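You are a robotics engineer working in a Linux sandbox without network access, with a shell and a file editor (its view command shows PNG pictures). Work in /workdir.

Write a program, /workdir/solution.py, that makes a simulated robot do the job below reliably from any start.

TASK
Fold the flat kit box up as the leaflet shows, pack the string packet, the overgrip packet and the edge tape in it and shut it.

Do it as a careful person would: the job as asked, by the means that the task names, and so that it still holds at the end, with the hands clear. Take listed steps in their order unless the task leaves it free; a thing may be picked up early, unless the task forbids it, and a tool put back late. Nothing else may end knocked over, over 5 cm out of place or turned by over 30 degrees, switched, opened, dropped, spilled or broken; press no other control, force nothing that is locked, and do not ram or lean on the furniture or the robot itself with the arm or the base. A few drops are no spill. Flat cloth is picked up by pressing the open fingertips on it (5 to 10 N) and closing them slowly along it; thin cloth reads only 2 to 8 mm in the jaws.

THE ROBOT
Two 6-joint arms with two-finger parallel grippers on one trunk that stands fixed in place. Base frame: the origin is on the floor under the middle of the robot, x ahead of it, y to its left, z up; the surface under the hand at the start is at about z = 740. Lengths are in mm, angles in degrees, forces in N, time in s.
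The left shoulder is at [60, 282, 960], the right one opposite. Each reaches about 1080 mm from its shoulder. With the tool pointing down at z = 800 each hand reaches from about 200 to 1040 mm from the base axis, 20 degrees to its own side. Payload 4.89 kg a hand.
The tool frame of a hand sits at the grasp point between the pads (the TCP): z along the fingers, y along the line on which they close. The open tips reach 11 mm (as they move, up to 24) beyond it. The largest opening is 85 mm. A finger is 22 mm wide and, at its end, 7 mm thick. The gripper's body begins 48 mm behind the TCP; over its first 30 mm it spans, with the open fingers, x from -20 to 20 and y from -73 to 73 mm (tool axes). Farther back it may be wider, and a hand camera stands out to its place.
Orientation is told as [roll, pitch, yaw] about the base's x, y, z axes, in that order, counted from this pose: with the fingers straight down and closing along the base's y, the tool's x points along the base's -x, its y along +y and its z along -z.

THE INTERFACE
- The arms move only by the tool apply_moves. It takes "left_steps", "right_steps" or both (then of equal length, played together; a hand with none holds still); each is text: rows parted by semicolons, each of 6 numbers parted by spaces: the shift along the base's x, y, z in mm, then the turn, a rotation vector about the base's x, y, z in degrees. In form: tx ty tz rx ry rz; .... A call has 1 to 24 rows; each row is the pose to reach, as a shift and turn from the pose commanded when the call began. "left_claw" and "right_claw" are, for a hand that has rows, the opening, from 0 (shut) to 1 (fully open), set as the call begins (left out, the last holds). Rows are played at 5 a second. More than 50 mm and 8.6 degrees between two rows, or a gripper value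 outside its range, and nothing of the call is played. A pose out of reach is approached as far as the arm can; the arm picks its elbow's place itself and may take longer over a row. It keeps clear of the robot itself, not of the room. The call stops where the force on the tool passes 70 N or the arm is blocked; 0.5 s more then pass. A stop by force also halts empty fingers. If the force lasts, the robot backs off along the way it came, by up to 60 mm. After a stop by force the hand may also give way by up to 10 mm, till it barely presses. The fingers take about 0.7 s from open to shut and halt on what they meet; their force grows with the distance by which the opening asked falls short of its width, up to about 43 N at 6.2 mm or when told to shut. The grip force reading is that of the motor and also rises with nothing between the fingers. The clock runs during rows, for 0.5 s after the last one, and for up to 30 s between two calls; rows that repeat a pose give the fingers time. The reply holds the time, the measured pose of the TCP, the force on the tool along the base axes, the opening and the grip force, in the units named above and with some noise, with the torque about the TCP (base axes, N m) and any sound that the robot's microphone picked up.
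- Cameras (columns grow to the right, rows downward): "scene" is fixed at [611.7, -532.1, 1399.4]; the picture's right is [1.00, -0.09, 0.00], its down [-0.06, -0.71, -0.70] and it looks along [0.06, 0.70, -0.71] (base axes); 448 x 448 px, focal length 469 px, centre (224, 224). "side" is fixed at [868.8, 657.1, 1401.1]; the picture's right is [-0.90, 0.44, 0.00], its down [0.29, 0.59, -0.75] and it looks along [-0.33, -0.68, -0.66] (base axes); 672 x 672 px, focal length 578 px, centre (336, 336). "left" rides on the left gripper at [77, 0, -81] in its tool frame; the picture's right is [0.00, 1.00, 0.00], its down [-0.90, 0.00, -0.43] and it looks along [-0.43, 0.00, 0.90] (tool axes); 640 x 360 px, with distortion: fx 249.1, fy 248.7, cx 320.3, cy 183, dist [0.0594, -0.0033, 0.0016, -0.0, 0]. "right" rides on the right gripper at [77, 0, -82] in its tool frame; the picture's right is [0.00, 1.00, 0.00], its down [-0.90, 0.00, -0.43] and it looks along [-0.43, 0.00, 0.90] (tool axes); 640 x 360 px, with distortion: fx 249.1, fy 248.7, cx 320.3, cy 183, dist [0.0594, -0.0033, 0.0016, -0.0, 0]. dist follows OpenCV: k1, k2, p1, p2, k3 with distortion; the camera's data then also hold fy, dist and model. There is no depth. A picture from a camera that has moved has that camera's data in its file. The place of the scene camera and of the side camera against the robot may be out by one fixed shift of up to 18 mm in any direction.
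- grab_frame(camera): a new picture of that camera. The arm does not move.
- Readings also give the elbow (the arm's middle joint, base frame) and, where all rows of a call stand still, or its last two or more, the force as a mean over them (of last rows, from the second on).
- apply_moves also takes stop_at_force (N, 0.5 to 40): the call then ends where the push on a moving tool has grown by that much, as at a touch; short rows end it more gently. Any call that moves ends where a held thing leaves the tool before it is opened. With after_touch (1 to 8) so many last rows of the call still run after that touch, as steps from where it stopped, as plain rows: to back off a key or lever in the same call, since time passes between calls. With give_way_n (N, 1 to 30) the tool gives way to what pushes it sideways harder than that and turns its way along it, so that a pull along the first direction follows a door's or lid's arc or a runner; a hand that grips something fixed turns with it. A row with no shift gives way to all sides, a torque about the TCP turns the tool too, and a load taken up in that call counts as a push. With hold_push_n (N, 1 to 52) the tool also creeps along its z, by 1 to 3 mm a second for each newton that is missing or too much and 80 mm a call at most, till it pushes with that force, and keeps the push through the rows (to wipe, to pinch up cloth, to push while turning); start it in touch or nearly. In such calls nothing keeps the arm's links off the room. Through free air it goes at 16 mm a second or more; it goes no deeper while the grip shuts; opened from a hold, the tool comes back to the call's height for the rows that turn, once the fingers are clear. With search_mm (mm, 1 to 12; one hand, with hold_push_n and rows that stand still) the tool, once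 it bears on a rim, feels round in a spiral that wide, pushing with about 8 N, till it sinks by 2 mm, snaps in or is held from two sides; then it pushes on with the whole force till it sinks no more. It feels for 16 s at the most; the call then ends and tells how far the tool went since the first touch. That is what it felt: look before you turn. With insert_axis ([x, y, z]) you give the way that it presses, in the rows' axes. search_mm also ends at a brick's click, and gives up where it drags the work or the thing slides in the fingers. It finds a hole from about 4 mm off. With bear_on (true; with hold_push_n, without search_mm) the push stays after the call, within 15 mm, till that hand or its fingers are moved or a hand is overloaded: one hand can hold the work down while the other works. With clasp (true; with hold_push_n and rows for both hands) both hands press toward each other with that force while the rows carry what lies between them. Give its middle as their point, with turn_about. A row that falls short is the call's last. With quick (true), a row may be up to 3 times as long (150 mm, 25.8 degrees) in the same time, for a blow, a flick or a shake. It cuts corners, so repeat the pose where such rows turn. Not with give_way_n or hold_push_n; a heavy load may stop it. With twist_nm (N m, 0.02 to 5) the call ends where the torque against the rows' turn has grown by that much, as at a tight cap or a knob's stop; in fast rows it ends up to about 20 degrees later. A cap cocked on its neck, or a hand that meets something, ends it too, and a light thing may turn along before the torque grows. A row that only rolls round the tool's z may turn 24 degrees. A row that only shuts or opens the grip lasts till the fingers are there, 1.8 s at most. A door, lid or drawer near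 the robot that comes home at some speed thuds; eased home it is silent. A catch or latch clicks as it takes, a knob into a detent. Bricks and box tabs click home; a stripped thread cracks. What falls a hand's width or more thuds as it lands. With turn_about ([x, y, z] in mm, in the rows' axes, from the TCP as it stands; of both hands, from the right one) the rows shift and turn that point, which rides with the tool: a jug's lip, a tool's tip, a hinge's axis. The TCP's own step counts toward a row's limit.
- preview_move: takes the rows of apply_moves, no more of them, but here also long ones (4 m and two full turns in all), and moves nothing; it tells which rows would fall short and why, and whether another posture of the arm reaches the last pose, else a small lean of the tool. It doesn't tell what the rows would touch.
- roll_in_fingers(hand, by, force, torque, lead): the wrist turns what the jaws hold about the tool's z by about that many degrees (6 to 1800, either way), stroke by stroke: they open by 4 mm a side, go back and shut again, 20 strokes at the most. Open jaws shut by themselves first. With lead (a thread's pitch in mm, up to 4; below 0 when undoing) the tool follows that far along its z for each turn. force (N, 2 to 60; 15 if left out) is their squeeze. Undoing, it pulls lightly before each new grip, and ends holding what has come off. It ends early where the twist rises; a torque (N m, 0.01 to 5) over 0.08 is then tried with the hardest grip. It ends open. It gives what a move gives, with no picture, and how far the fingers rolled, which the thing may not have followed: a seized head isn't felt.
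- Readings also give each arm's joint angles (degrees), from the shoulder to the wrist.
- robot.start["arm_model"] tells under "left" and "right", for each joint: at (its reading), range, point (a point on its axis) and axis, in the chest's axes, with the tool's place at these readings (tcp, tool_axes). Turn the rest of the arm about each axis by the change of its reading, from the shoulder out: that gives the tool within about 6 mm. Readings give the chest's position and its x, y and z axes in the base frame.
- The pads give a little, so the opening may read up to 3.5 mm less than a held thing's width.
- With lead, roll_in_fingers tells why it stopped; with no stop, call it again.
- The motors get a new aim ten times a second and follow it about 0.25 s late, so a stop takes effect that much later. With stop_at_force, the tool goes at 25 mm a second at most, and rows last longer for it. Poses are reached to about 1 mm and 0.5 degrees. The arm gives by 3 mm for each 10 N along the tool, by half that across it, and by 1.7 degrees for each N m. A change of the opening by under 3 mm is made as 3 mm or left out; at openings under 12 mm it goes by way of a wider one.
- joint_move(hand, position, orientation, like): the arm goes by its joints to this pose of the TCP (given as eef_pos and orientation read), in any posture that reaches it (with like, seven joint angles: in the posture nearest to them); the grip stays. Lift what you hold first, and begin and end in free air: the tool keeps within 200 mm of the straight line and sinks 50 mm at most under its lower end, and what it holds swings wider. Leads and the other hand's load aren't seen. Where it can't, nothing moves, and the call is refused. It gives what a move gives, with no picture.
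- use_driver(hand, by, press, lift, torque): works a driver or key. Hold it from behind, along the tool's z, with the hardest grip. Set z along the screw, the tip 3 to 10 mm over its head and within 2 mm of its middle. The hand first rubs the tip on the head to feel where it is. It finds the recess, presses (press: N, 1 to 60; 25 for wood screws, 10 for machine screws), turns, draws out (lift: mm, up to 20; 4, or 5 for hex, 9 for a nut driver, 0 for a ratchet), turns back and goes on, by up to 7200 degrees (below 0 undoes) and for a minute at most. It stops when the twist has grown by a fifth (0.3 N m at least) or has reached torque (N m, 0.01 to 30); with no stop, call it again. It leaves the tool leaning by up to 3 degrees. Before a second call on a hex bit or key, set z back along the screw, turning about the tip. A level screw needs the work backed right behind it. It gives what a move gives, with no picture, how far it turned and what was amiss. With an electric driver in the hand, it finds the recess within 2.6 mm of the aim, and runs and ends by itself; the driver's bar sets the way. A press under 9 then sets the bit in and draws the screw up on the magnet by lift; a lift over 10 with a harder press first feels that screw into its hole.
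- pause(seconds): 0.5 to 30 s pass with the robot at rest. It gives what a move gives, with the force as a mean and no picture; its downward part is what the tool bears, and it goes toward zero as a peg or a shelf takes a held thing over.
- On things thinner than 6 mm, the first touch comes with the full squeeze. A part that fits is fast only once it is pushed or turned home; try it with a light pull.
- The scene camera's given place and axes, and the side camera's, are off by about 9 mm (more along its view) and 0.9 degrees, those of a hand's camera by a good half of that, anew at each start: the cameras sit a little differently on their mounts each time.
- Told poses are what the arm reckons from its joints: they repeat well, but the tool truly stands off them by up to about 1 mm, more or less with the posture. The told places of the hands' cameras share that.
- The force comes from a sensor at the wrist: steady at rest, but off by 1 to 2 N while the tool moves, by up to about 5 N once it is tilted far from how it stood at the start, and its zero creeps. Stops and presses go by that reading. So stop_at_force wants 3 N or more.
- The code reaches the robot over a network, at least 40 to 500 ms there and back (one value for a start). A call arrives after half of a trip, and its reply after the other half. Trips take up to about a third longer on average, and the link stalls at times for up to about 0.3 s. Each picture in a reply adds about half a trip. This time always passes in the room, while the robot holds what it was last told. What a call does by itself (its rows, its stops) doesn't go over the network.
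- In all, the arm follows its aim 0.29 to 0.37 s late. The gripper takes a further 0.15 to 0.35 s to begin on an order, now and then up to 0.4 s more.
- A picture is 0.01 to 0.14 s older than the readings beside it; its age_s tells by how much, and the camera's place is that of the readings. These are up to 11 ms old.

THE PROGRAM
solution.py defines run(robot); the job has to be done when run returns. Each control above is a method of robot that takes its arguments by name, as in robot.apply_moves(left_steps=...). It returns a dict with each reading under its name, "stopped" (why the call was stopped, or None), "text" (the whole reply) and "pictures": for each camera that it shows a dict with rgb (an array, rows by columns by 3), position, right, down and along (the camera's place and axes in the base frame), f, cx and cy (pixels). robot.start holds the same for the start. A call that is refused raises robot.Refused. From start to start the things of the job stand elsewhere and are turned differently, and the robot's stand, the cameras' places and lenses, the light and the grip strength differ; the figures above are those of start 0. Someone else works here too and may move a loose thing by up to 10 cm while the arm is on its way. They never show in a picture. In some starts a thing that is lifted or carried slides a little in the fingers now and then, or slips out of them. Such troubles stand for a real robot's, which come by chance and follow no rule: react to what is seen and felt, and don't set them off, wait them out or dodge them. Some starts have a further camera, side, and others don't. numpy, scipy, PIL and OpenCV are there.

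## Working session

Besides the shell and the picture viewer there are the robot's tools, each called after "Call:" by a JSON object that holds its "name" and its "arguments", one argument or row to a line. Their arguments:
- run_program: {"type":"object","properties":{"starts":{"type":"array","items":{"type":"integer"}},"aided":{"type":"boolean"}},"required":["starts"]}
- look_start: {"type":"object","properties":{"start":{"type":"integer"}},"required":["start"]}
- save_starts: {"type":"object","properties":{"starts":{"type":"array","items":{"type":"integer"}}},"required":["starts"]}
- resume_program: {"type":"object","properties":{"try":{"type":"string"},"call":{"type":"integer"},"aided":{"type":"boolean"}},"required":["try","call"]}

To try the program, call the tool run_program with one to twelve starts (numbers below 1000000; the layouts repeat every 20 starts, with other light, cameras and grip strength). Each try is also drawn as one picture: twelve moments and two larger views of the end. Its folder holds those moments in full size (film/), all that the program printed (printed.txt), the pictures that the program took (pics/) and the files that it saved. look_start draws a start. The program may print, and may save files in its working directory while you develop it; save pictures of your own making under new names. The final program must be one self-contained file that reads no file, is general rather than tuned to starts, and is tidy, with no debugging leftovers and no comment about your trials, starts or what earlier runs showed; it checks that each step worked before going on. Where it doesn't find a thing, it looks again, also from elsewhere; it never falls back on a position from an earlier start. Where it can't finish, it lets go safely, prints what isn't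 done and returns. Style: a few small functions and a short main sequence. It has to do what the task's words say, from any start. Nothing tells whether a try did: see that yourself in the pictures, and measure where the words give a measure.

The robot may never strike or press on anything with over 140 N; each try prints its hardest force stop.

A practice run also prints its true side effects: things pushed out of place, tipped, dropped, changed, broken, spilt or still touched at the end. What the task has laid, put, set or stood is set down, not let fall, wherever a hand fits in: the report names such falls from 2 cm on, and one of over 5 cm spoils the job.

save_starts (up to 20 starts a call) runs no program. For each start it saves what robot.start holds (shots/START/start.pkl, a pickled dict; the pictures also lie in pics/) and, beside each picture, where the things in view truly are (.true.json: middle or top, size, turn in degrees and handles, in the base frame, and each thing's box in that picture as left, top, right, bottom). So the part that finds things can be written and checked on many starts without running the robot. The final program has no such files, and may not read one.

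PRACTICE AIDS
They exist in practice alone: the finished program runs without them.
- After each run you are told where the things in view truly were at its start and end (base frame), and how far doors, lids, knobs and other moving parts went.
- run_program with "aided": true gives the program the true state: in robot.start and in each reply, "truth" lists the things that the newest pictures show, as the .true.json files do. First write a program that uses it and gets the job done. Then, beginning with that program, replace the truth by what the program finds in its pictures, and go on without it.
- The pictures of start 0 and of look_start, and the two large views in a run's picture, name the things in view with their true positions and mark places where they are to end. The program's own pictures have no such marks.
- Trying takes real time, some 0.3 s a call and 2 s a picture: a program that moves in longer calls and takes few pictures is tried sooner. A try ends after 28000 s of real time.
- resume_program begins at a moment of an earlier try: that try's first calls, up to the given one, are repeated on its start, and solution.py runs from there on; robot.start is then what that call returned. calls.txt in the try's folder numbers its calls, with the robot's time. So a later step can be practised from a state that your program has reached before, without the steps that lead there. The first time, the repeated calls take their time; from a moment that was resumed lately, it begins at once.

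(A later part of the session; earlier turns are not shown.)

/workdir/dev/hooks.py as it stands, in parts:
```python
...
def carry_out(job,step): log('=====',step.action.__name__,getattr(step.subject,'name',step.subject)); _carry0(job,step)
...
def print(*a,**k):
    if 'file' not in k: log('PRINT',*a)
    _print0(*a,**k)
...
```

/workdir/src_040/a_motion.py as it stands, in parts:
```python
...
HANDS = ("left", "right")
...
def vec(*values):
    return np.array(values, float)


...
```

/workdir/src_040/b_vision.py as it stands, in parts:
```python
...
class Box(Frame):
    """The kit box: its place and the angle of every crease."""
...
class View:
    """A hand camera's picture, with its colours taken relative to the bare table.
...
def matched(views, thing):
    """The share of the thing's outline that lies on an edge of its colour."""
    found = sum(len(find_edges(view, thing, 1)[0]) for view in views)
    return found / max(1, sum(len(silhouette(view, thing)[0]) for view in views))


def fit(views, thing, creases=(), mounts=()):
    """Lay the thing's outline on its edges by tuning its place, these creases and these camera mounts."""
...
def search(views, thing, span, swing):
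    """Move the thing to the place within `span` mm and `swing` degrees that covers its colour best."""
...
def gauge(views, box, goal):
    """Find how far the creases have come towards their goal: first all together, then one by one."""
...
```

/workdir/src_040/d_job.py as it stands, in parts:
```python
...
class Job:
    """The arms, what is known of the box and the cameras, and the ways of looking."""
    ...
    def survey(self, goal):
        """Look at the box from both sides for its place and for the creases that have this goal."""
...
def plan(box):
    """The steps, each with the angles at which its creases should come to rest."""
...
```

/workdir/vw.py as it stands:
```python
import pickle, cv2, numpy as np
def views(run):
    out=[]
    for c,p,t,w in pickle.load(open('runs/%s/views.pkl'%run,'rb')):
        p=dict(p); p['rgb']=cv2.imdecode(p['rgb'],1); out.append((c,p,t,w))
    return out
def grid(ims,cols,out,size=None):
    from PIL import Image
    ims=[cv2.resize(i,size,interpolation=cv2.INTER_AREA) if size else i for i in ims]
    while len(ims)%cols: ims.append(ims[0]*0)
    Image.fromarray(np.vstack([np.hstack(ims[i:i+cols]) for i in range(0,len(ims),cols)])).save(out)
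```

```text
truly, at the start (base frame, mm): flat kit box middle [584.0, 48.0, 741.0], turned -122.0 degrees; string packet middle [619.0, 303.0, 748.0], turned -58.0 degrees; flat kit box inside top [586.0, 47.0, 743.0], turned -122.0 degrees; overgrip packet middle [558.0, -191.0, 749.0], turned -107.0 degrees; edge tape middle [669.0, -248.0, 749.0], turned -119.0 degrees; flat kit box left side middle [646.0, 149.0, 741.0], turned to 0.0 degrees (shut 90.0, open 0.0); flat kit box left front ear middle [567.0, 197.0, 741.0], turned to -0.0 degrees (shut 90.0, open 0.0); flat kit box left back ear middle [723.0, 101.0, 741.0], turned to 0.0 degrees (shut 90.0, open 0.0); flat kit box right lid wing middle [680.0, -138.0, 741.0], turned to 0.0 degrees (shut 90.0, open 0.0); flat kit box right back ear middle [599.0, -99.0, 741.0], turned to 0.0 degrees (shut 90.0, open 0.0); flat kit box left lid wing middle [794.0, 46.0, 741.0], turned to 0.0 degrees (shut 90.0, open 0.0); flat kit box front wall middle [507.0, 96.0, 741.0], turned to -0.0 degrees (shut 90.0, open 0.0); flat kit box wall top middle [486.0, 109.0, 741.0], turned to -0.0 degrees (shut 90.0, open 0.0); flat kit box back wall middle [662.0, 1.0, 741.0], turned to -0.0 degrees (shut 90.0, open 0.0); flat kit box inner wall middle [465.0, 122.0, 741.0], turned to 0.0 degrees (shut 90.0, open 0.0); flat kit box right side middle [522.0, -52.0, 741.0], turned to 0.0 degrees (shut 90.0, open 0.0)
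truly, at the end (base frame, mm): flat kit box middle [547.0, 72.0, 741.0], turned -122.0 degrees; string packet middle [579.0, 115.0, 751.0], turned -121.0 degrees; flat kit box inside top [549.0, 72.0, 743.0], turned -122.0 degrees; overgrip packet middle [523.0, 22.0, 752.0], turned -121.0 degrees; edge tape middle [550.0, 66.0, 752.0], turned -119.0 degrees; flat kit box right lid wing middle [502.0, -7.0, 770.0], turned to 92.8 degrees (shut 90.0, open 0.0); flat kit box left lid wing middle [599.0, 148.0, 770.0], turned to 92.1 degrees (shut 90.0, open 0.0); flat kit box right back ear middle [565.0, -24.0, 763.0], turned to 89.3 degrees (shut 90.0, open 0.0); flat kit box left back ear middle [641.0, 99.0, 763.0], turned to 89.3 degrees (shut 90.0, open 0.0); flat kit box right side middle [496.0, -10.0, 763.0], turned to 89.4 degrees (shut 90.0, open 0.0); flat kit box left side middle [598.0, 154.0, 763.0], turned to 89.4 degrees (shut 90.0, open 0.0); flat kit box lid middle [553.0, 69.0, 786.0], turned to 91.8 degrees (shut 90.0, open 0.0); flat kit box back wall middle [607.0, 35.0, 763.0], turned to 86.9 degrees (shut 90.0, open 0.0); flat kit box right front ear middle [454.0, 48.0, 763.0], turned to 89.5 degrees (shut 90.0, open 0.0); flat kit box left front ear middle [528.0, 166.0, 763.0], turned to 89.5 degrees (shut 90.0, open 0.0); flat kit box wall top middle [491.0, 107.0, 785.0], turned to 88.1 degrees (shut 90.0, open 0.0)
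truly, parts that move: flat kit box left side turns from 90 (shut) to 0 (open) degrees: 0 at the start, 0 to 144.1 on the way, 89.4 at the end; flat kit box left front ear turns from 90 (shut) to 0 (open) degrees: -0 at the start, -21.2 to 166.8 on the way, 89.5 at the end; flat kit box left back ear turns from 90 (shut) to 0 (open) degrees: 0 at the start, -21.2 to 167.8 on the way, 89.3 at the end; flat kit box right lid wing turns from 90 (shut) to 0 (open) degrees: 0 at the start, 0 to 172 on the way, 92.8 at the end; flat kit box right back ear turns from 90 (shut) to 0 (open) degrees: 0 at the start, -28.4 to 170.1 on the way, 89.3 at the end; flat kit box left lid wing turns from 90 (shut) to 0 (open) degrees: 0 at the start, 0 to 172 on the way, 92.1 at the end; flat kit box front wall turns from 90 (shut) to 0 (open) degrees: -0 at the start, -0.2 to 90.6 on the way, 89.3 at the end; flat kit box wall top turns from 90 (shut) to 0 (open) degrees: -0 at the start, -0 to 89.8 on the way, 88.1 at the end
The box is folded, packed and shut.

start 69: the program ran to its end; ended at 664 s after 341 calls; force stops 0; side effects: none; picture: runs/040_start69/film.png
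truly, at the start (base frame, mm): flat kit box middle [551.0, -51.0, 741.0], turned -86.0 degrees; string packet middle [547.0, 185.0, 748.0], turned -112.0 degrees; flat kit box inside top [553.0, -50.0, 743.0], turned -86.0 degrees; overgrip packet middle [522.0, -322.0, 749.0], turned -74.0 degrees; edge tape middle [616.0, -291.0, 749.0], turned -107.0 degrees; flat kit box left side middle [542.0, 67.0, 741.0], turned to 0.0 degrees (shut 90.0, open 0.0); flat kit box left back ear middle [632.0, 74.0, 741.0], turned to 0.0 degrees (shut 90.0, open 0.0); flat kit box right side middle [561.0, -168.0, 741.0], turned to 0.0 degrees (shut 90.0, open 0.0); flat kit box right front ear middle [468.0, -175.0, 741.0], turned to -0.0 degrees (shut 90.0, open 0.0); flat kit box left front ear middle [450.0, 60.0, 741.0], turned to -0.0 degrees (shut 90.0, open 0.0); flat kit box right back ear middle [650.0, -161.0, 741.0], turned to 0.0 degrees (shut 90.0, open 0.0); flat kit box back wall middle [642.0, -44.0, 741.0], turned to -0.0 degrees (shut 90.0, open 0.0); flat kit box left lid wing middle [722.0, 71.0, 741.0], turned to 0.0 degrees (shut 90.0, open 0.0); flat kit box front wall middle [461.0, -58.0, 741.0], turned to -0.0 degrees (shut 90.0, open 0.0); flat kit box wall top middle [436.0, -60.0, 741.0], turned to -0.0 degrees (shut 90.0, open 0.0); flat kit box inner wall middle [412.0, -61.0, 741.0], turned to 0.0 degrees (shut 90.0, open 0.0)
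truly, at the end (base frame, mm): flat kit box middle [506.0, -53.0, 741.0], turned -87.0 degrees; string packet middle [508.0, 0.0, 751.0], turned -87.0 degrees; flat kit box inside top [508.0, -53.0, 743.0], turned -87.0 degrees; overgrip packet middle [514.0, -107.0, 752.0], turned -87.0 degrees; flat kit box left lid wing middle [505.0, 38.0, 770.0], turned to 93.3 degrees (shut 90.0, open 0.0); flat kit box right lid wing middle [515.0, -144.0, 770.0], turned to 93.1 degrees (shut 90.0, open 0.0); flat kit box left back ear middle [568.0, 23.0, 763.0], turned to 89.3 degrees (shut 90.0, open 0.0); flat kit box left side middle [500.0, 43.0, 763.0], turned to 89.4 degrees (shut 90.0, open 0.0); flat kit box right side middle [511.0, -150.0, 763.0], turned to 89.4 degrees (shut 90.0, open 0.0); flat kit box lid middle [513.0, -53.0, 786.0], turned to 91.9 degrees (shut 90.0, open 0.0); flat kit box back wall middle [576.0, -49.0, 763.0], turned to 87.0 degrees (shut 90.0, open 0.0); flat kit box left front ear middle [436.0, 12.0, 763.0], turned to 89.5 degrees (shut 90.0, open 0.0); flat kit box right front ear middle [444.0, -127.0, 763.0], turned to 89.5 degrees (shut 90.0, open 0.0); flat kit box wall top middle [440.0, -57.0, 785.0], turned to 88.0 degrees (shut 90.0, open 0.0); flat kit box lid flap middle [448.0, -57.0, 770.0], turned to 87.3 degrees (shut 90.0, open 0.0); flat kit box inner wall middle [444.0, -57.0, 764.0], turned to 91.1 degrees (shut 90.0, open 0.0)
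truly, parts that move: flat kit box left side turns from 90 (shut) to 0 (open) degrees: 0 at the start, 0 to 146.3 on the way, 89.4 at the end; flat kit box left back ear turns from 90 (shut) to 0 (open) degrees: 0 at the start, -26.8 to 167.6 on the way, 89.3 at the end; flat kit box right side turns from 90 (shut) to 0 (open) degrees: 0 at the start, 0 to 145.5 on the way, 89.4 at the end; flat kit box right front ear turns from 90 (shut) to 0 (open) degrees: -0 at the start, -24.6 to 166.8 on the way, 89.5 at the end; flat kit box left front ear turns from 90 (shut) to 0 (open) degrees: -0 at the start, -26.9 to 167.9 on the way, 89.5 at the end; flat kit box right back ear turns from 90 (shut) to 0 (open) degrees: 0 at the start, -24.6 to 168.5 on the way, 89.3 at the end; flat kit box back wall turns from 90 (shut) to 0 (open) degrees: -0 at the start, -0.5 to 87 on the way, 87 at the end; flat kit box left lid wing turns from 90 (shut) to 0 (open) degrees: 0 at the start, 0 to 172 on the way, 93.3 at the end
The box is folded, packed and shut.

start 70: the program ran to its end; ended at 694 s after 345 calls; force stops 0; side effects: none; picture: runs/040_start70/film.png
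truly, at the start (base frame, mm): flat kit box middle [470.0, -58.0, 741.0], turned -116.0 degrees; string packet middle [453.0, 223.0, 748.0], turned -118.0 degrees; flat kit box inside top [472.0, -59.0, 743.0], turned -116.0 degrees; overgrip packet middle [489.0, -340.0, 749.0], turned -69.0 degrees; edge tape middle [587.0, -335.0, 749.0], turned -75.0 degrees; flat kit box left back ear middle [603.0, 9.0, 741.0], turned to 0.0 degrees (shut 90.0, open 0.0); flat kit box left side middle [522.0, 49.0, 741.0], turned to 0.0 degrees (shut 90.0, open 0.0); flat kit box left lid wing middle [678.0, -38.0, 741.0], turned to 0.0 degrees (shut 90.0, open 0.0); flat kit box back wall middle [552.0, -97.0, 741.0], turned to -0.0 degrees (shut 90.0, open 0.0); flat kit box left front ear middle [438.0, 89.0, 741.0], turned to -0.0 degrees (shut 90.0, open 0.0); flat kit box lid middle [629.0, -135.0, 741.0], turned to 0.0 degrees (shut 90.0, open 0.0); box leaflet middle [903.0, -54.0, 873.0], turned -104.0 degrees; flat kit box lid flap middle [702.0, -170.0, 741.0], turned to 0.0 degrees (shut 90.0, open 0.0); flat kit box front wall middle [388.0, -18.0, 741.0], turned to -0.0 degrees (shut 90.0, open 0.0); flat kit box right lid wing middle [584.0, -233.0, 741.0], turned to 0.0 degrees (shut 90.0, open 0.0); flat kit box wall top middle [366.0, -8.0, 741.0], turned to -0.0 degrees (shut 90.0, open 0.0)
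truly, at the end (base frame, mm): flat kit box middle [431.0, -38.0, 741.0], turned -116.0 degrees; string packet middle [458.0, 7.0, 751.0], turned -117.0 degrees; flat kit box inside top [433.0, -39.0, 743.0], turned -116.0 degrees; overgrip packet middle [411.0, -90.0, 752.0], turned -116.0 degrees; edge tape middle [435.0, -45.0, 752.0], turned -74.0 degrees; flat kit box right lid wing middle [395.0, -122.0, 768.0], turned to 93.8 degrees (shut 90.0, open 0.0); flat kit box left lid wing middle [475.0, 41.0, 768.0], turned to 93.8 degrees (shut 90.0, open 0.0); flat kit box left back ear middle [522.0, -2.0, 763.0], turned to 89.3 degrees (shut 90.0, open 0.0); flat kit box right side middle [388.0, -125.0, 763.0], turned to 89.4 degrees (shut 90.0, open 0.0); flat kit box left side middle [474.0, 49.0, 763.0], turned to 89.4 degrees (shut 90.0, open 0.0); flat kit box lid middle [437.0, -41.0, 785.0], turned to 92.9 degrees (shut 90.0, open 0.0); flat kit box back wall middle [494.0, -69.0, 763.0], turned to 87.1 degrees (shut 90.0, open 0.0); flat kit box left front ear middle [403.0, 53.0, 763.0], turned to 89.5 degrees (shut 90.0, open 0.0); flat kit box wall top middle [372.0, -9.0, 785.0], turned to 88.8 degrees (shut 90.0, open 0.0); flat kit box lid flap middle [379.0, -13.0, 767.0], turned to 86.5 degrees (shut 90.0, open 0.0); flat kit box inner wall middle [375.0, -11.0, 764.0], turned to 90.2 degrees (shut 90.0, open 0.0)
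truly, parts that move: flat kit box left back ear turns from 90 (shut) to 0 (open) degrees: 0 at the start, -23.7 to 168.4 on the way, 89.3 at the end; flat kit box left side turns from 90 (shut) to 0 (open) degrees: 0 at the start, 0 to 145.1 on the way, 89.4 at the end; flat kit box left lid wing turns from 90 (shut) to 0 (open) degrees: 0 at the start, 0 to 172 on the way, 93.8 at the end; flat kit box back wall turns from 90 (shut) to 0 (open) degrees: -0 at the start, -0.3 to 87.1 on the way, 87.1 at the end; flat kit box left front ear turns from 90 (shut) to 0 (open) degrees: -0 at the start, -23.7 to 169 on the way, 89.5 at the end; flat kit box lid turns from 90 (shut) to 0 (open) degrees: 0 at the start, -0.1 to 93 on the way, 92.9 at the end; flat kit box lid flap turns from 90 (shut) to 0 (open) degrees: 0 at the start, 0 to 130.6 on the way, 86.5 at the end; flat kit box front wall turns from 90 (shut) to 0 (open) degrees: -0 at the start, -0.2 to 90.6 on the way, 89.3 at the end
The box is folded, packed and shut.

start 71: the program ran to its end; ended at 837 s after 456 calls; force stops 0; side effects: none; picture: runs/040_start71/film.png
truly, at the start (base frame, mm): flat kit box middle [608.0, 103.0, 741.0], turned -95.0 degrees; string packet middle [606.0, 339.0, 748.0], turned -103.0 degrees; flat kit box inside top [610.0, 103.0, 743.0], turned -95.0 degrees; overgrip packet middle [657.0, -172.0, 749.0], turned -101.0 degrees; edge tape middle [764.0, -174.0, 749.0], turned -95.0 degrees; flat kit box right back ear middle [687.0, -23.0, 741.0], turned to 0.0 degrees (shut 90.0, open 0.0); flat kit box right side middle [597.0, -15.0, 741.0], turned to 0.0 degrees (shut 90.0, open 0.0); flat kit box left side middle [619.0, 220.0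, 741.0], turned to 0.0 degrees (shut 90.0, open 0.0); flat kit box right lid wing middle [776.0, -22.0, 741.0], turned to 0.0 degrees (shut 90.0, open 0.0); flat kit box left back ear middle [709.0, 212.0, 741.0], turned to 0.0 degrees (shut 90.0, open 0.0); flat kit box left front ear middle [527.0, 229.0, 741.0], turned to -0.0 degrees (shut 90.0, open 0.0); flat kit box right front ear middle [505.0, -6.0, 741.0], turned to -0.0 degrees (shut 90.0, open 0.0); flat kit box left lid wing middle [797.0, 193.0, 741.0], turned to 0.0 degrees (shut 90.0, open 0.0); flat kit box back wall middle [699.0, 94.0, 741.0], turned to -0.0 degrees (shut 90.0, open 0.0); flat kit box front wall middle [518.0, 111.0, 741.0], turned to -0.0 degrees (shut 90.0, open 0.0); flat kit box wall top middle [493.0, 114.0, 741.0], turned to -0.0 degrees (shut 90.0, open 0.0)
truly, at the end (base frame, mm): flat kit box middle [571.0, 109.0, 741.0], turned -95.0 degrees; string packet middle [579.0, 161.0, 751.0], turned -95.0 degrees; flat kit box inside top [573.0, 109.0, 743.0], turned -95.0 degrees; overgrip packet middle [573.0, 54.0, 752.0], turned -95.0 degrees; edge tape middle [578.0, 104.0, 752.0], turned -94.0 degrees; flat kit box left lid wing middle [584.0, 199.0, 766.0], turned to 92.5 degrees (shut 90.0, open 0.0); flat kit box right lid wing middle [569.0, 17.0, 766.0], turned to 92.7 degrees (shut 90.0, open 0.0); flat kit box left back ear middle [643.0, 175.0, 763.0], turned to 89.3 degrees (shut 90.0, open 0.0); flat kit box right back ear middle [631.0, 31.0, 763.0], turned to 89.3 degrees (shut 90.0, open 0.0); flat kit box left side middle [579.0, 205.0, 763.0], turned to 89.7 degrees (shut 90.0, open 0.0); flat kit box right side middle [563.0, 12.0, 763.0], turned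 to 89.7 degrees (shut 90.0, open 0.0); flat kit box lid middle [578.0, 108.0, 782.0], turned to 95.0 degrees (shut 90.0, open 0.0); flat kit box back wall middle [641.0, 103.0, 763.0], turned to 87.2 degrees (shut 90.0, open 0.0); flat kit box right front ear middle [500.0, 45.0, 763.0], turned to 89.5 degrees (shut 90.0, open 0.0); flat kit box left front ear middle [511.0, 183.0, 763.0], turned to 89.5 degrees (shut 90.0, open 0.0); flat kit box wall top middle [505.0, 114.0, 785.0], turned to 88.8 degrees (shut 90.0, open 0.0)
truly, parts that move: flat kit box right back ear turns from 90 (shut) to 0 (open) degrees: 0 at the start, -27.9 to 168.1 on the way, 89.3 at the end; flat kit box right side turns from 90 (shut) to 0 (open) degrees: 0 at the start, 0 to 146.4 on the way, 89.7 at the end; flat kit box left side turns from 90 (shut) to 0 (open) degrees: 0 at the start, 0 to 144.3 on the way, 89.7 at the end; flat kit box right lid wing turns from 90 (shut) to 0 (open) degrees: 0 at the start, 0 to 172 on the way, 92.7 at the end; flat kit box left back ear turns from 90 (shut) to 0 (open) degrees: 0 at the start, -21.5 to 169.1 on the way, 89.3 at the end; flat kit box left front ear turns from 90 (shut) to 0 (open) degrees: -0 at the start, -21.5 to 169.6 on the way, 89.5 at the end; flat kit box right front ear turns from 90 (shut) to 0 (open) degrees: -0 at the start, -27.9 to 168.3 on the way, 89.5 at the end; flat kit box left lid wing turns from 90 (shut) to 0 (open) degrees: 0 at the start, 0 to 172 on the way, 92.5 at the end
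Trouble with 'pack the string packet': it slipped out of the fingers
Trouble with 'pack the string packet': it slipped out of the fingers
Trouble with 'pack the overgrip packet': it slipped out of the fingers
The box is folded, packed and shut.
```

```bash
cd /workdir; cat > ends.py <<'E'
import sys,glob,cv2,numpy as np
from PIL import Image
from vw import grid
ims=[]
for r in sorted(glob.glob('runs/%s_*'%sys.argv[1]),key=lambda r:int(r.split('start')[1])):
    P=sorted(glob.glob(r+'/pics/*_left.png')+glob.glob(r+'/pics/*_right.png'),key=lambda p:int(p.split('/')[-1].split('_')[0]))
    for p in (P[-4],P[-1]):
        im=np.array(Image.open(p).convert('RGB'))[20:300,100:540].copy(); cv2.putText(im,r.split('start')[1],(5,25),0,0.9,(0,255,0),2); ims.append(im)
grid(ims,6,'/tmp/g.png',(308,196))
E
python3 ends.py 040; ls runs/040_start65 runs/040_start65/pics | head -20; head -5 runs/040_start65/calls.txt
```

```text
runs/040_start65:
calls.txt
film
film.png
pics
printed.txt
solution.py

runs/040_start65/pics:
000_left.json
000_left.png
000_right.json
000_right.png
000_scene.json
000_scene.png
000_side.json
000_side.png
002_left.json
002_left.png
003_right.json
1 2.3 s apply_moves
2 2.6 s grab_frame
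3 3.2 s grab_frame
4 6.5 s apply_moves
5 6.9 s grab_frame
```

View /tmp/g.png

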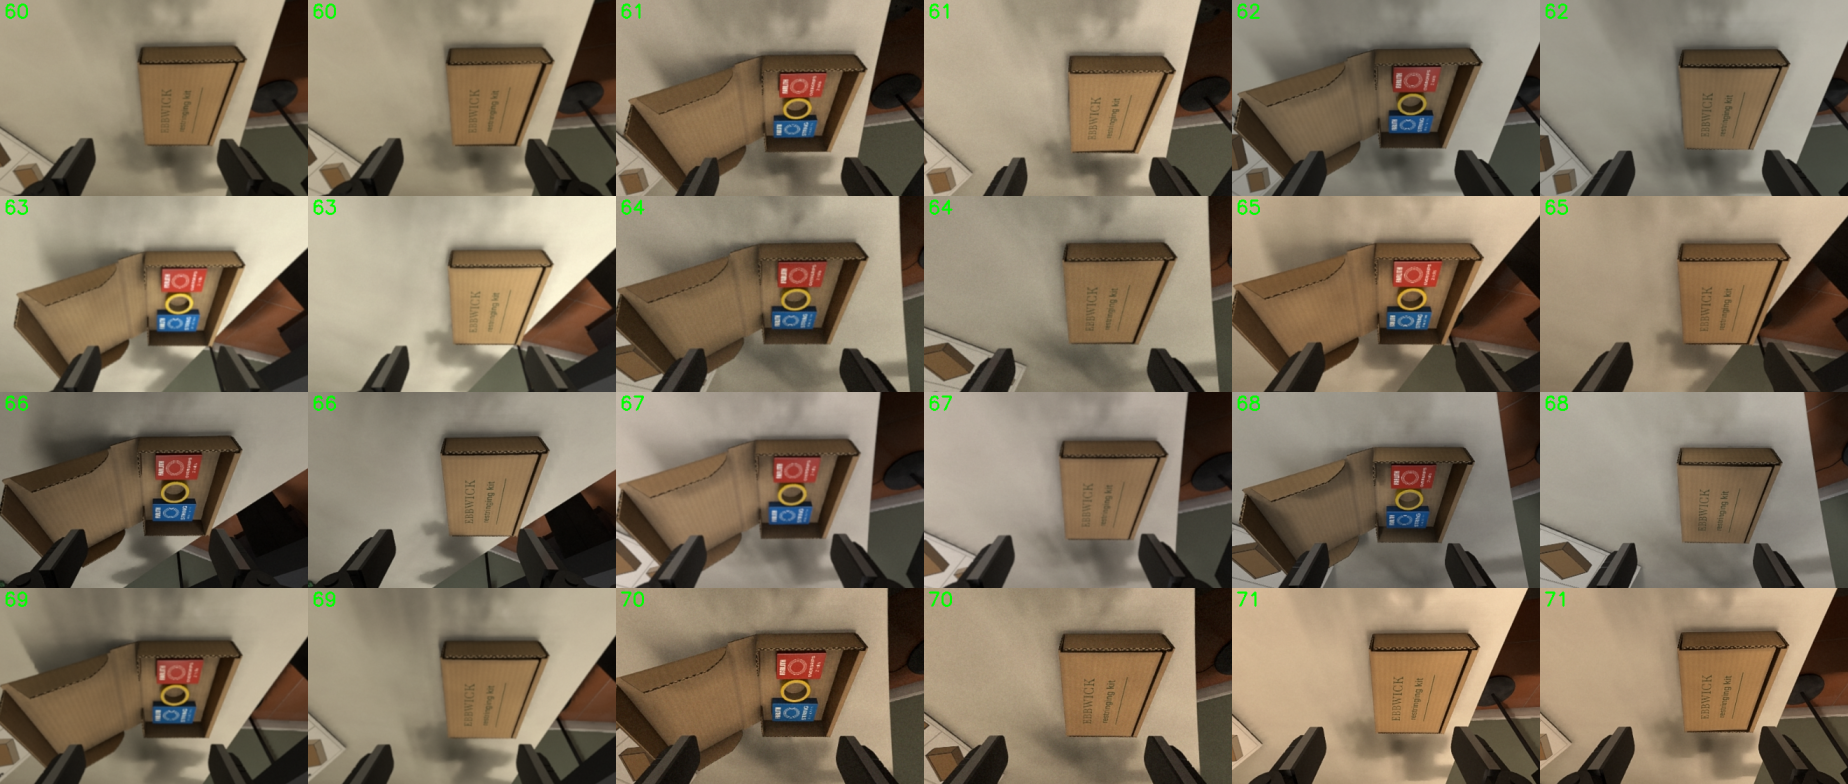

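```bash
cd /workdir && for r in 60 71 61; do echo == $r; grep grab_frame runs/040_start$r/calls.txt | tail -9 | awk '{printf "%s@%s ",$1,$2}'; echo; done; echo; grep grab_frame runs/040_start65/calls.txt | awk '{printf "%s@%s ",$1,$2}' | cut -c1-700; python3 - <<'E'
import glob,numpy as np,cv2
from PIL import Image
from vw import grid
ims=[]
for r in ('60','71'):
    P=sorted(glob.glob('runs/040_start%s/pics/*_left.png'%r)+glob.glob('runs/040_start%s/pics/*_right.png'%r),key=lambda p:int(p.split('/')[-1].split('_')[0]))
    for p in P[-5:-3]+P[-2:]:
        im=np.array(Image.open(p).convert('RGB'))[40:260,190:500].copy(); cv2.putText(im,r+' '+p.split('/')[-1],(5,20),0,0.6,(0,255,0),2); ims.append(im)
grid(ims,4,'/tmp/g.png',(465,330))
E
```

```text
== 60
317@657.2 319@659.5 320@659.8 322@664.2 345@709.4 346@709.7 348@714.4 371@756.9 372@757.2 
== 71
400@744.1 402@746.1 403@746.2 405@750.2 429@793.2 430@793.3 432@797.7 455@837.0 456@837.1 
== 61
309@621.3 315@636.0 321@647.4 322@647.6 324@649.6 325@649.9 327@653.9 351@695.6 352@695.8 

2@2.6 3@3.2 5@6.9 6@7.4 8@12.5 9@13.0 11@16.5 32@67.8 33@68.4 35@71.6 57@124.1 58@124.7 60@127.9 81@185.5 82@186.1 84@189.4 105@245.8 106@246.3 108@249.6 128@290.1 129@290.7 131@294.2 152@336.9 153@337.5 155@340.9 175@382.5 176@383.1 178@386.5 199@431.3 200@431.9 202@435.4 248@537.3 249@537.9 251@541.5 258@555.6 259@556.2 261@559.5 283@611.0 284@611.6 286@614.9 307@664.6 308@665.2 310@668.5 332@720.1 333@720.7 335@723.9 353@764.9 354@765.5 356@770.7 357@771.3 360@778.0 366@792.4 372@806.9 373@807.5 376@814.6 382@828.9 388@843.3 389@844.0 392@849.3 398@864.0 404@876.8 405@877.4 407@880.0 408@880.6 410@885.2 433@932.6 434@933.3 
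```

View /tmp/g.png

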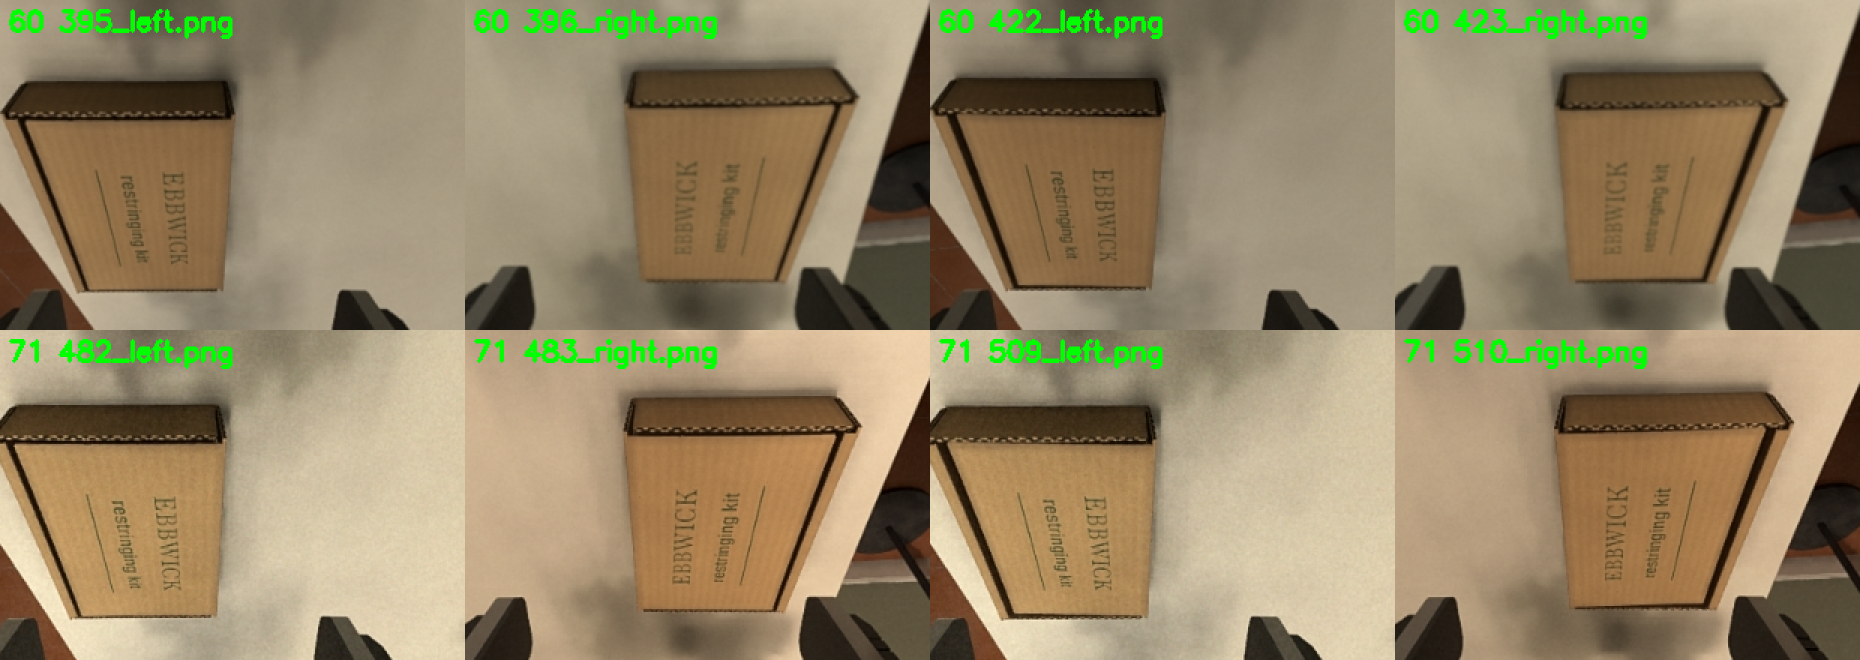

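```bash
cd /workdir && cat > cal.py <<'E'
from vt3 import *
import json,glob
from PIL import Image
def load(run):
    P=sorted(glob.glob('runs/%s/pics/*_left.png'%run)+glob.glob('runs/%s/pics/*_right.png'%run),key=lambda p:int(p.split('/')[-1].split('_')[0]))[2:]
    return [(p.split('_')[-1][:-4],dict(json.load(open(p[:-4]+'.json')),rgb=np.array(Image.open(p).convert('RGB')))) for p in P]
if __name__=='__main__':
    V=load(sys.argv[1])[:6]; M={h:np.zeros(6) for h in HANDS}; W=[View(p,M[c]) for c,p in V]
    box=Box(540,0,0); search(W[:2],box,220,60); fit(W[:2],box,mounts=list(M.values())); fit(W,box,mounts=list(M.values()))
    print({h:m.round(3).tolist() for h,m in M.items()},box.place.round(2).tolist())
E
python3 cal.py 040_start65; ./sec 033_start25 "fold_front" 150 | head -24; for f in runs/03[234]_*/log.txt; do echo -n "$(basename $(dirname $f)) "; awk '/===== fold_front/{p=1} /^raise_front/{if(n>1)exit; n++} p&&/^prise/' $f | head -3 | awk '{printf "%s %s %s %s %s %s | ",$3,$4,$5,$6,$7,$8}'; echo; done
```

```text
{'left': [0.753, -1.018, 7.572, 0.19, -0.583, 0.196], 'right': [-2.168, 5.002, 4.946, -0.513, -0.157, 0.244]} [591.07, 6.19, 13.96]
===== fold_front right
hold t257 l(47.7 9.8 67.7) F(0.0 0.2 -0.2) w32 | 
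hold t259 l(48.5 10.3 10.6) F(0.1 -0.5 0.3) w32 | 
touch_down t261 l(48.5 10.3 6.1) F(-0.0 -0.5 0.4) w32 | 
hold t262 l(49.1 10.1 5.4) F(-9.4 5.7 45.8) w33 | 
hold t265 l(48.9 9.6 4.9) F(-4.9 1.7 44.8) w33 | 
raise_front t268 r(-159.4 -59.9 123.0) F(0.0 0.2 -0.1) w85 | 
raise_front t269 r(-135.9 0.6 74.1) F(-0.1 -0.4 0.1) w55 | 
meet_edge t271 r(-136.4 -0.3 8.6) F(-0.0 0.3 0.2) w55 | 
meet_edge t273 r(-135.5 -0.3 2.9) F(-0.6 -0.3 3.7) w56 | 
meet_edge t275 r(-129.8 -0.2 3.3) F(-7.7 -0.7 5.7) w56 | 
meet_edge t276 r(-129.3 -0.1 3.5) F(-11.7 -1.2 6.8) w57 | 
prise t278 r(-128.6 -0.4 8.6) F(-10.1 -0.8 0.2) w56 | FW=2 WT=2 IW=2 box(594.0 7.0 13.9)
prise t281 r(-125.7 -0.3 15.7) F(-12.7 -0.5 1.4) w57 | WT=8 IW=7
prise t283 r(-96.3 -0.6 37.9) F(-7.4 -0.5 10.1) w57 | FW=-0 WT=18 IW=59
prise t285 r(-112.9 -0.4 47.9) F(0.2 -0.1 0.4) w55 | WT=6 IW=27
raise_front t287 r(-175.4 -10.1 74.7) F(0.0 0.2 -0.4) w55 | 
raise_front t290 r(-173.6 -9.9 35.1) F(0.9 0.1 0.6) w0 | 
raise_front t296 r(-64.5 -10.1 62.3) F(-1.9 0.8 0.7) w0 | FW=83 WT=12 IW=35
raise_front t299 r(-137.7 -9.8 74.9) F(0.5 -0.1 0.3) w0 | FW=40 WT=8 IW=28
roll_front t300 r(-146.7 -51.7 86.9) F(0.3 0.3 -0.2) w48 | 
roll_front t302 r(-146.5 -51.6 55.9) F(0.0 0.1 0.5) w48 | 
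roll_front t307 r(-63.1 -51.9 47.4) F(0.8 -0.4 5.8) w48 | FW=84 WT=20 IW=64
roll_front t309 r(-62.5 -52.0 41.7) F(1.6 -0.2 8.3) w44 | FW=82 IW=80
032_start22 l(-128.2 -0.0 8.6) F(-10.3 2.0 -0.2) | l(-125.7 -0.0 14.6) F(-12.1 0.1 1.3) | l(-97.7 -0.3 36.5) F(-8.2 0.8 11.1) | 
032_start26 r(-129.1 -0.0 8.6) F(-11.3 -1.5 0.2) | r(-126.4 0.3 15.0) F(-13.2 -2.7 2.1) | r(-97.4 0.4 37.3) F(-6.9 -1.9 11.8) | 
032_start28 l(-127.4 0.1 9.8) F(-11.1 2.4 -0.1) | l(-124.7 0.1 15.9) F(-13.6 0.8 1.1) | l(-97.1 0.0 36.9) F(-8.2 2.5 10.3) | 
032_start33 l(-128.3 0.4 8.3) F(-10.6 1.0 -0.3) | l(-125.8 0.3 14.6) F(-11.5 1.0 0.9) | l(-97.6 0.1 36.8) F(-8.2 1.1 9.6) | 
032_start34 l(-127.1 0.2 9.1) F(-10.5 -1.0 -0.4) | l(-124.3 0.2 14.8) F(-11.7 0.9 0.7) | l(-97.9 0.2 36.1) F(-7.7 2.8 10.2) | 
032_start35 l(-129.1 0.9 9.6) F(-9.8 -0.9 0.4) | l(-126.1 0.8 16.3) F(-11.9 0.2 2.3) | l(-96.6 0.7 38.0) F(-7.8 0.3 10.1) | 
033_start21 l(-128.8 0.3 9.5) F(-10.3 0.9 0.2) | l(-126.2 0.5 15.9) F(-11.4 0.0 1.9) | l(-96.1 0.5 37.8) F(-5.9 0.0 10.5) | 
033_start23 r(-129.4 0.4 8.7) F(-10.7 -0.7 -0.2) | r(-126.4 0.5 15.5) F(-12.5 -0.4 1.2) | r(-96.6 0.4 37.6) F(-7.3 -0.1 9.8) | 
033_start24 l(-128.6 -0.3 8.9) F(-9.6 1.0 0.0) | l(-126.3 0.0 15.2) F(-12.0 0.1 1.2) | l(-96.6 0.2 37.4) F(-6.8 0.6 11.3) | 
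033_start25 r(-128.6 -0.4 8.6) F(-10.1 -0.8 0.2) | r(-125.7 -0.3 15.7) F(-12.7 -0.5 1.4) | r(-96.3 -0.6 37.9) F(-7.4 -0.5 10.1) | 
033_start27 l(-128.7 -0.2 8.5) F(-11.9 0.3 -0.6) | l(-126.4 0.1 14.8) F(-13.9 0.3 2.4) | l(-96.6 0.1 37.6) F(-7.0 0.8 11.3) | 
033_start29 r(-128.4 0.2 8.8) F(-10.5 -1.8 0.0) | r(-125.8 0.3 15.0) F(-11.7 -0.1 1.1) | r(-97.4 0.3 36.2) F(-7.7 -2.0 11.8) | 
033_start31 l(-128.0 -0.3 9.2) F(-11.8 1.3 0.8) | l(-125.6 -0.2 15.3) F(-13.5 1.3 2.7) | l(-97.3 -0.2 37.3) F(-7.8 1.0 12.8) | 
033_start32 r(-127.4 -0.1 8.7) F(-11.0 0.1 0.1) | r(-124.8 0.1 15.0) F(-12.8 -1.3 1.7) | r(-96.3 -0.2 36.7) F(-7.8 -0.3 11.9) | 
033_start36 r(-127.5 -0.3 8.8) F(-10.8 -0.5 0.4) | r(-125.1 -0.4 14.9) F(-12.1 -0.5 1.8) | r(-97.4 -0.2 36.9) F(-8.3 1.2 12.4) | 
033_start37 l(-129.0 0.3 9.3) F(-11.0 -0.0 0.6) | l(-126.3 0.3 15.8) F(-12.7 0.8 2.3) | l(-96.5 0.2 37.6) F(-6.8 0.3 10.6) | 
033_start38 l(-128.4 -0.3 9.1) F(-10.6 1.1 0.2) | l(-125.5 -0.0 15.6) F(-12.7 0.0 2.1) | l(-96.5 -0.2 37.0) F(-7.6 2.7 10.6) | 
033_start39 r(-129.5 -0.4 10.0) F(-10.9 -1.7 0.3) | r(-126.4 -0.5 16.4) F(-12.0 -0.0 1.8) | r(-97.0 -0.5 37.7) F(-7.0 0.2 9.3) | 
034_start40 l(-128.0 -0.1 9.2) F(-10.8 1.3 -0.2) | l(-125.5 -0.4 15.5) F(-11.9 0.4 1.6) | l(-97.1 -0.3 37.2) F(-7.2 -0.9 11.2) | 
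034_start42 l(-127.6 -0.3 7.9) F(-10.9 -1.4 -0.4) | l(-124.7 0.0 14.7) F(-15.5 -0.0 2.6) | l(-96.4 -0.2 36.9) F(-7.9 1.6 11.3) | 
034_start46 r(-128.5 -0.2 9.9) F(-10.5 -1.6 1.0) | r(-125.6 -0.3 16.2) F(-13.0 -0.5 1.2) | r(-97.3 -0.7 37.4) F(-6.9 0.0 7.7) | 
034_start48 l(-127.4 0.5 9.3) F(-10.8 1.9 -0.2) | l(-124.3 0.4 15.1) F(-13.1 1.0 0.9) | l(-96.2 0.6 36.8) F(-7.7 1.1 10.8) | 
034_start50 l(-128.4 0.2 9.6) F(-9.6 0.4 0.4) | l(-126.0 0.4 15.7) F(-12.1 1.5 1.6) | l(-96.8 0.6 38.0) F(-6.8 3.1 11.3) | 
034_start53 l(-128.9 -0.5 9.1) F(-8.5 0.3 -0.2) | l(-125.7 -0.6 16.2) F(-11.8 -0.6 0.6) | l(-96.6 -0.5 37.6) F(-6.7 2.1 10.2) | 
034_start54 l(-127.9 0.3 8.5) F(-10.7 -0.5 0.3) | l(-125.4 0.5 14.4) F(-14.2 -0.2 2.4) | l(-96.9 0.4 37.0) F(-7.2 2.5 10.7) | 
034_start55 l(-127.8 0.7 9.6) F(-10.0 -1.5 0.6) | l(-124.9 0.3 15.6) F(-12.1 1.1 1.7) | l(-96.3 0.3 37.3) F(-7.5 1.5 9.7) | 
```

```bash
cd /workdir && cat > dev/r5.py <<'E'
def _run(robot):
    job=Job(robot); job.mounts={'left': vec(0.753, -1.018, 7.572, 0.19, -0.583, 0.196), 'right': vec(-2.168, 5.002, 4.946, -0.513, -0.157, 0.244)}
    job.box=Box(591.07, 6.19, 13.96); steps=plan(job.box)
    for s in steps[:4]: job.box.angles.update(s.goal)
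    job.survey(steps[3].goal)
    with suppress(Failed): carry_out(job,steps[4])
E
./mk3 dev/hooks.py dev/r5.py
```

```text
(no output)
```

Call:
{"name": "resume_program", "arguments": {
  "try": "040_start65",
  "call": 104,
  "aided": true
}}

```text
start 65: the program ran to its end; ended at 356 s after 53 calls; force stops 0; side effects: none; picture: runs/041_start65/film.png
truly, at the start (base frame, mm): flat kit box middle [592.0, 7.0, 741.0], turned -76.0 degrees; string packet middle [650.0, 298.0, 748.0], turned -78.0 degrees; flat kit box inside top [594.0, 7.0, 743.0], turned -76.0 degrees; overgrip packet middle [587.0, -254.0, 749.0], turned -86.0 degrees; edge tape middle [732.0, -263.0, 749.0], turned -96.0 degrees; flat kit box right front ear middle [530.0, -130.0, 741.0], turned to -0.0 degrees (shut 90.0, open 0.0); flat kit box right side middle [620.0, -108.0, 741.0], turned to 0.0 degrees (shut 90.0, open 0.0); flat kit box left side middle [564.0, 121.0, 741.0], turned to 0.0 degrees (shut 90.0, open 0.0); flat kit box left front ear middle [474.0, 99.0, 741.0], turned to -0.0 degrees (shut 90.0, open 0.0); flat kit box left back ear middle [652.0, 143.0, 741.0], turned to 0.0 degrees (shut 90.0, open 0.0); flat kit box right back ear middle [707.0, -86.0, 741.0], turned to 0.0 degrees (shut 90.0, open 0.0); flat kit box front wall middle [504.0, -15.0, 741.0], turned to -0.0 degrees (shut 90.0, open 0.0); flat kit box wall top middle [480.0, -21.0, 741.0], turned to -0.0 degrees (shut 90.0, open 0.0); flat kit box inner wall middle [456.0, -27.0, 741.0], turned to -0.0 degrees (shut 90.0, open 0.0); flat kit box left lid wing middle [740.0, 154.0, 741.0], turned to 0.0 degrees (shut 90.0, open 0.0); flat kit box back wall middle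 [680.0, 28.0, 741.0], turned to -0.0 degrees (shut 90.0, open 0.0)
truly, at the end (base frame, mm): flat kit box middle [589.0, 6.0, 742.0], turned -76.0 degrees; string packet middle [650.0, 298.0, 748.0], turned -78.0 degrees; flat kit box inside top [590.0, 7.0, 743.0], turned -76.0 degrees; overgrip packet middle [587.0, -254.0, 749.0], turned -86.0 degrees; edge tape middle [732.0, -263.0, 749.0], turned -96.0 degrees; flat kit box right back ear middle [670.0, -49.0, 763.0], turned to 89.8 degrees (shut 90.0, open 0.0); flat kit box left back ear middle [635.0, 92.0, 763.0], turned to 89.4 degrees (shut 90.0, open 0.0); flat kit box right side middle [612.0, -88.0, 763.0], turned to 88.9 degrees (shut 90.0, open 0.0); flat kit box left side middle [566.0, 100.0, 763.0], turned to 88.9 degrees (shut 90.0, open 0.0); flat kit box right front ear middle [541.0, -77.0, 764.0], turned to 89.5 degrees (shut 90.0, open 0.0); flat kit box left front ear middle [508.0, 58.0, 764.0], turned to 89.5 degrees (shut 90.0, open 0.0); flat kit box wall top middle [524.0, -9.0, 785.0], turned to 82.3 degrees (shut 90.0, open 0.0); flat kit box back wall middle [677.0, 28.0, 742.0], turned to -0.1 degrees (shut 90.0, open 0.0); flat kit box right lid wing middle [788.0, -56.0, 742.0], turned to 0.0 degrees (shut 90.0, open 0.0); flat kit box left lid wing middle [737.0, 154.0, 742.0], turned to 0.0 degrees (shut 90.0, open 0.0); flat kit box inner wall middle [528.0, -8.0, 764.0], turned to 96.6 degrees (shut 90.0, open 0.0)
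truly, parts that move: flat kit box right front ear turns from 90 (shut) to 0 (open) degrees: -0 at the start, -24.1 to 169.3 on the way, 89.5 at the end; flat kit box right side turns from 90 (shut) to 0 (open) degrees: 0 at the start, 0 to 145.2 on the way, 88.9 at the end; flat kit box left side turns from 90 (shut) to 0 (open) degrees: 0 at the start, 0 to 145.2 on the way, 88.9 at the end; flat kit box left front ear turns from 90 (shut) to 0 (open) degrees: -0 at the start, -24.1 to 168 on the way, 89.5 at the end; flat kit box left back ear turns from 90 (shut) to 0 (open) degrees: 0 at the start, -24.1 to 169.3 on the way, 89.4 at the end; flat kit box right back ear turns from 90 (shut) to 0 (open) degrees: 0 at the start, -24.1 to 169.9 on the way, 89.8 at the end; flat kit box front wall turns from 90 (shut) to 0 (open) degrees: -0 at the start, -0.2 to 90.7 on the way, 89.4 at the end; flat kit box wall top turns from 90 (shut) to 0 (open) degrees: -0 at the start, -0 to 84.1 on the way, 82.3 at the end
```

```bash
cd /workdir && sed -n 105,131p runs/040_start65/calls.txt | awk '{printf "%s:%s ",$1,$2}'; echo; sed -n 131,155p runs/040_start65/calls.txt | awk '{printf "%s:%s ",$1,$2}'; echo; grep -v "^survey\|^lift" runs/041_start65/log.txt | head -20 | cut -c1-150; python3 - <<'E'
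from cal import *
V=load('040_start65'); M={'left': vec(0.753, -1.018, 7.572, 0.19, -0.583, 0.196), 'right': vec(-2.168, 5.002, 4.946, -0.513, -0.157, 0.244)}
box=Box(591.07,6.19,13.96); st=plan(box)
for s in st[:4]: box.angles.update(s.goal)
ims=[]
for i in (16,19,22,25,28):
    vs=[View(p,M[c]) for c,p in V[i:i+2]]; goal=st[4 if i>16 else 3].goal
    box.angles.update(goal); fit(vs,box); gauge(vs,box,goal); fit(vs,box,list(goal))
    print(i,V[i][0],box.place.round(1),round(matched(vs,box),2),{k:round(box.angles[k]) for k in goal})
    ims.append(vs[1].rgb.astype('uint8')[30:290,330:630])
grid(ims,5,'/tmp/g.png',(375,325))
E
```

```text
105:245.8 106:246.3 107:249.2 108:249.6 109:251.7 110:253.7 111:255.9 112:257.7 113:260.9 114:262.8 115:265.0 116:267.0 117:268.6 118:270.3 119:273.2 120:275.6 121:277.6 122:279.4 123:281.4 124:283.2 125:284.6 126:286.2 127:289.7 128:290.1 129:290.7 130:293.8 131:294.2 
131:294.2 132:296.3 133:298.1 134:301.0 135:302.8 136:305.9 137:307.8 138:310.0 139:311.8 140:313.3 141:315.0 142:316.6 143:319.4 144:321.8 145:324.3 146:326.1 147:328.2 148:330.0 149:331.3 150:332.9 151:336.5 152:336.9 153:337.5 154:340.6 155:340.9 
SURVEY t247 [591.8   6.   13.9] err [-1.2  0.3] 0.0 m 0.83 RFE=91/89 RBE=91/90
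===== fold_front right
hold<hold_flat t251 l(48.3 9.6 67.7) F(-0.3 1.7 0.4) w32 | 
hold<hold_flat t253 l(48.5 10.2 11.5) F(-0.5 1.0 0.1) w32 | 
touch_down<hold t255 l(48.2 10.0 6.2) F(-0.6 1.4 0.8) w32 | 
hold<hold_flat t257 l(49.1 10.0 5.1) F(-6.8 8.1 44.9) w34 | 
hold<hold_flat t259 l(48.8 10.0 5.2) F(-4.9 3.5 44.3) w34 | 
raise_front<fold_front t262 r(-160.2 -60.2 122.8) F(0.7 -0.3 0.2) w85 | 
raise_front<fold_front t264 r(-135.7 0.2 73.9) F(0.5 -0.4 -0.4) w55 | 
meet_edge<prise t266 r(-136.5 -0.0 8.6) F(0.5 -0.5 -0.2) w55 | 
meet_edge<prise t268 r(-136.4 0.1 2.0) F(-0.4 -0.4 -0.2) w55 | 
meet_edge<prise t270 r(-136.1 0.0 2.1) F(-1.8 0.7 2.9) w56 | 
meet_edge<prise t272 r(-129.6 0.7 3.5) F(-7.9 -0.9 9.0) w57 | 
meet_edge<prise t274 r(-129.2 0.6 3.4) F(-11.0 0.2 8.3) w57 | 
prise<raise_front t276 r(-128.4 0.1 7.7) F(-8.8 0.7 -0.9) w56 | FW=2 WT=2 IW=2
prise<raise_front t279 r(-125.9 -0.2 14.4) F(-11.8 -1.4 0.9) w57 | WT=6 IW=6
prise<raise_front t281 r(-97.9 -0.1 37.5) F(-7.4 -0.1 9.3) w57 | FW=-0 WT=20 IW=54 box(595.0 7.0 13.9)
prise<raise_front t284 r(-113.3 0.2 48.3) F(0.7 -0.3 -0.5) w55 | WT=6 IW=24
raise_front<fold_front t285 r(-174.2 -9.9 74.2) F(0.6 -1.8 -0.5) w55 | 
raise_front<fold_front t288 r(-173.1 -10.0 35.1) F(0.3 -1.6 0.3) w0 | 
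16 left [592.    5.9  14. ] 0.84 {'right front ear': 90, 'right back ear': 96}
19 left [591.2   6.8  13.9] 0.83 {'front wall': -2, 'wall top': 6, 'inner wall': -3, 'left side': 82, 'right side': 76}
22 left [590.4   7.7  13.8] 0.83 {'front wall': -2, 'wall top': 5, 'inner wall': -2, 'left side': 82, 'right side': 76}
25 left [589.8   8.1  13.8] 0.82 {'front wall': -1, 'wall top': 7, 'inner wall': -4, 'left side': 81, 'right side': 76}
28 left [589.    9.1  13.7] 0.8 {'front wall': 0, 'wall top': 2, 'inner wall': 2, 'left side': 81, 'right side': 76}
```

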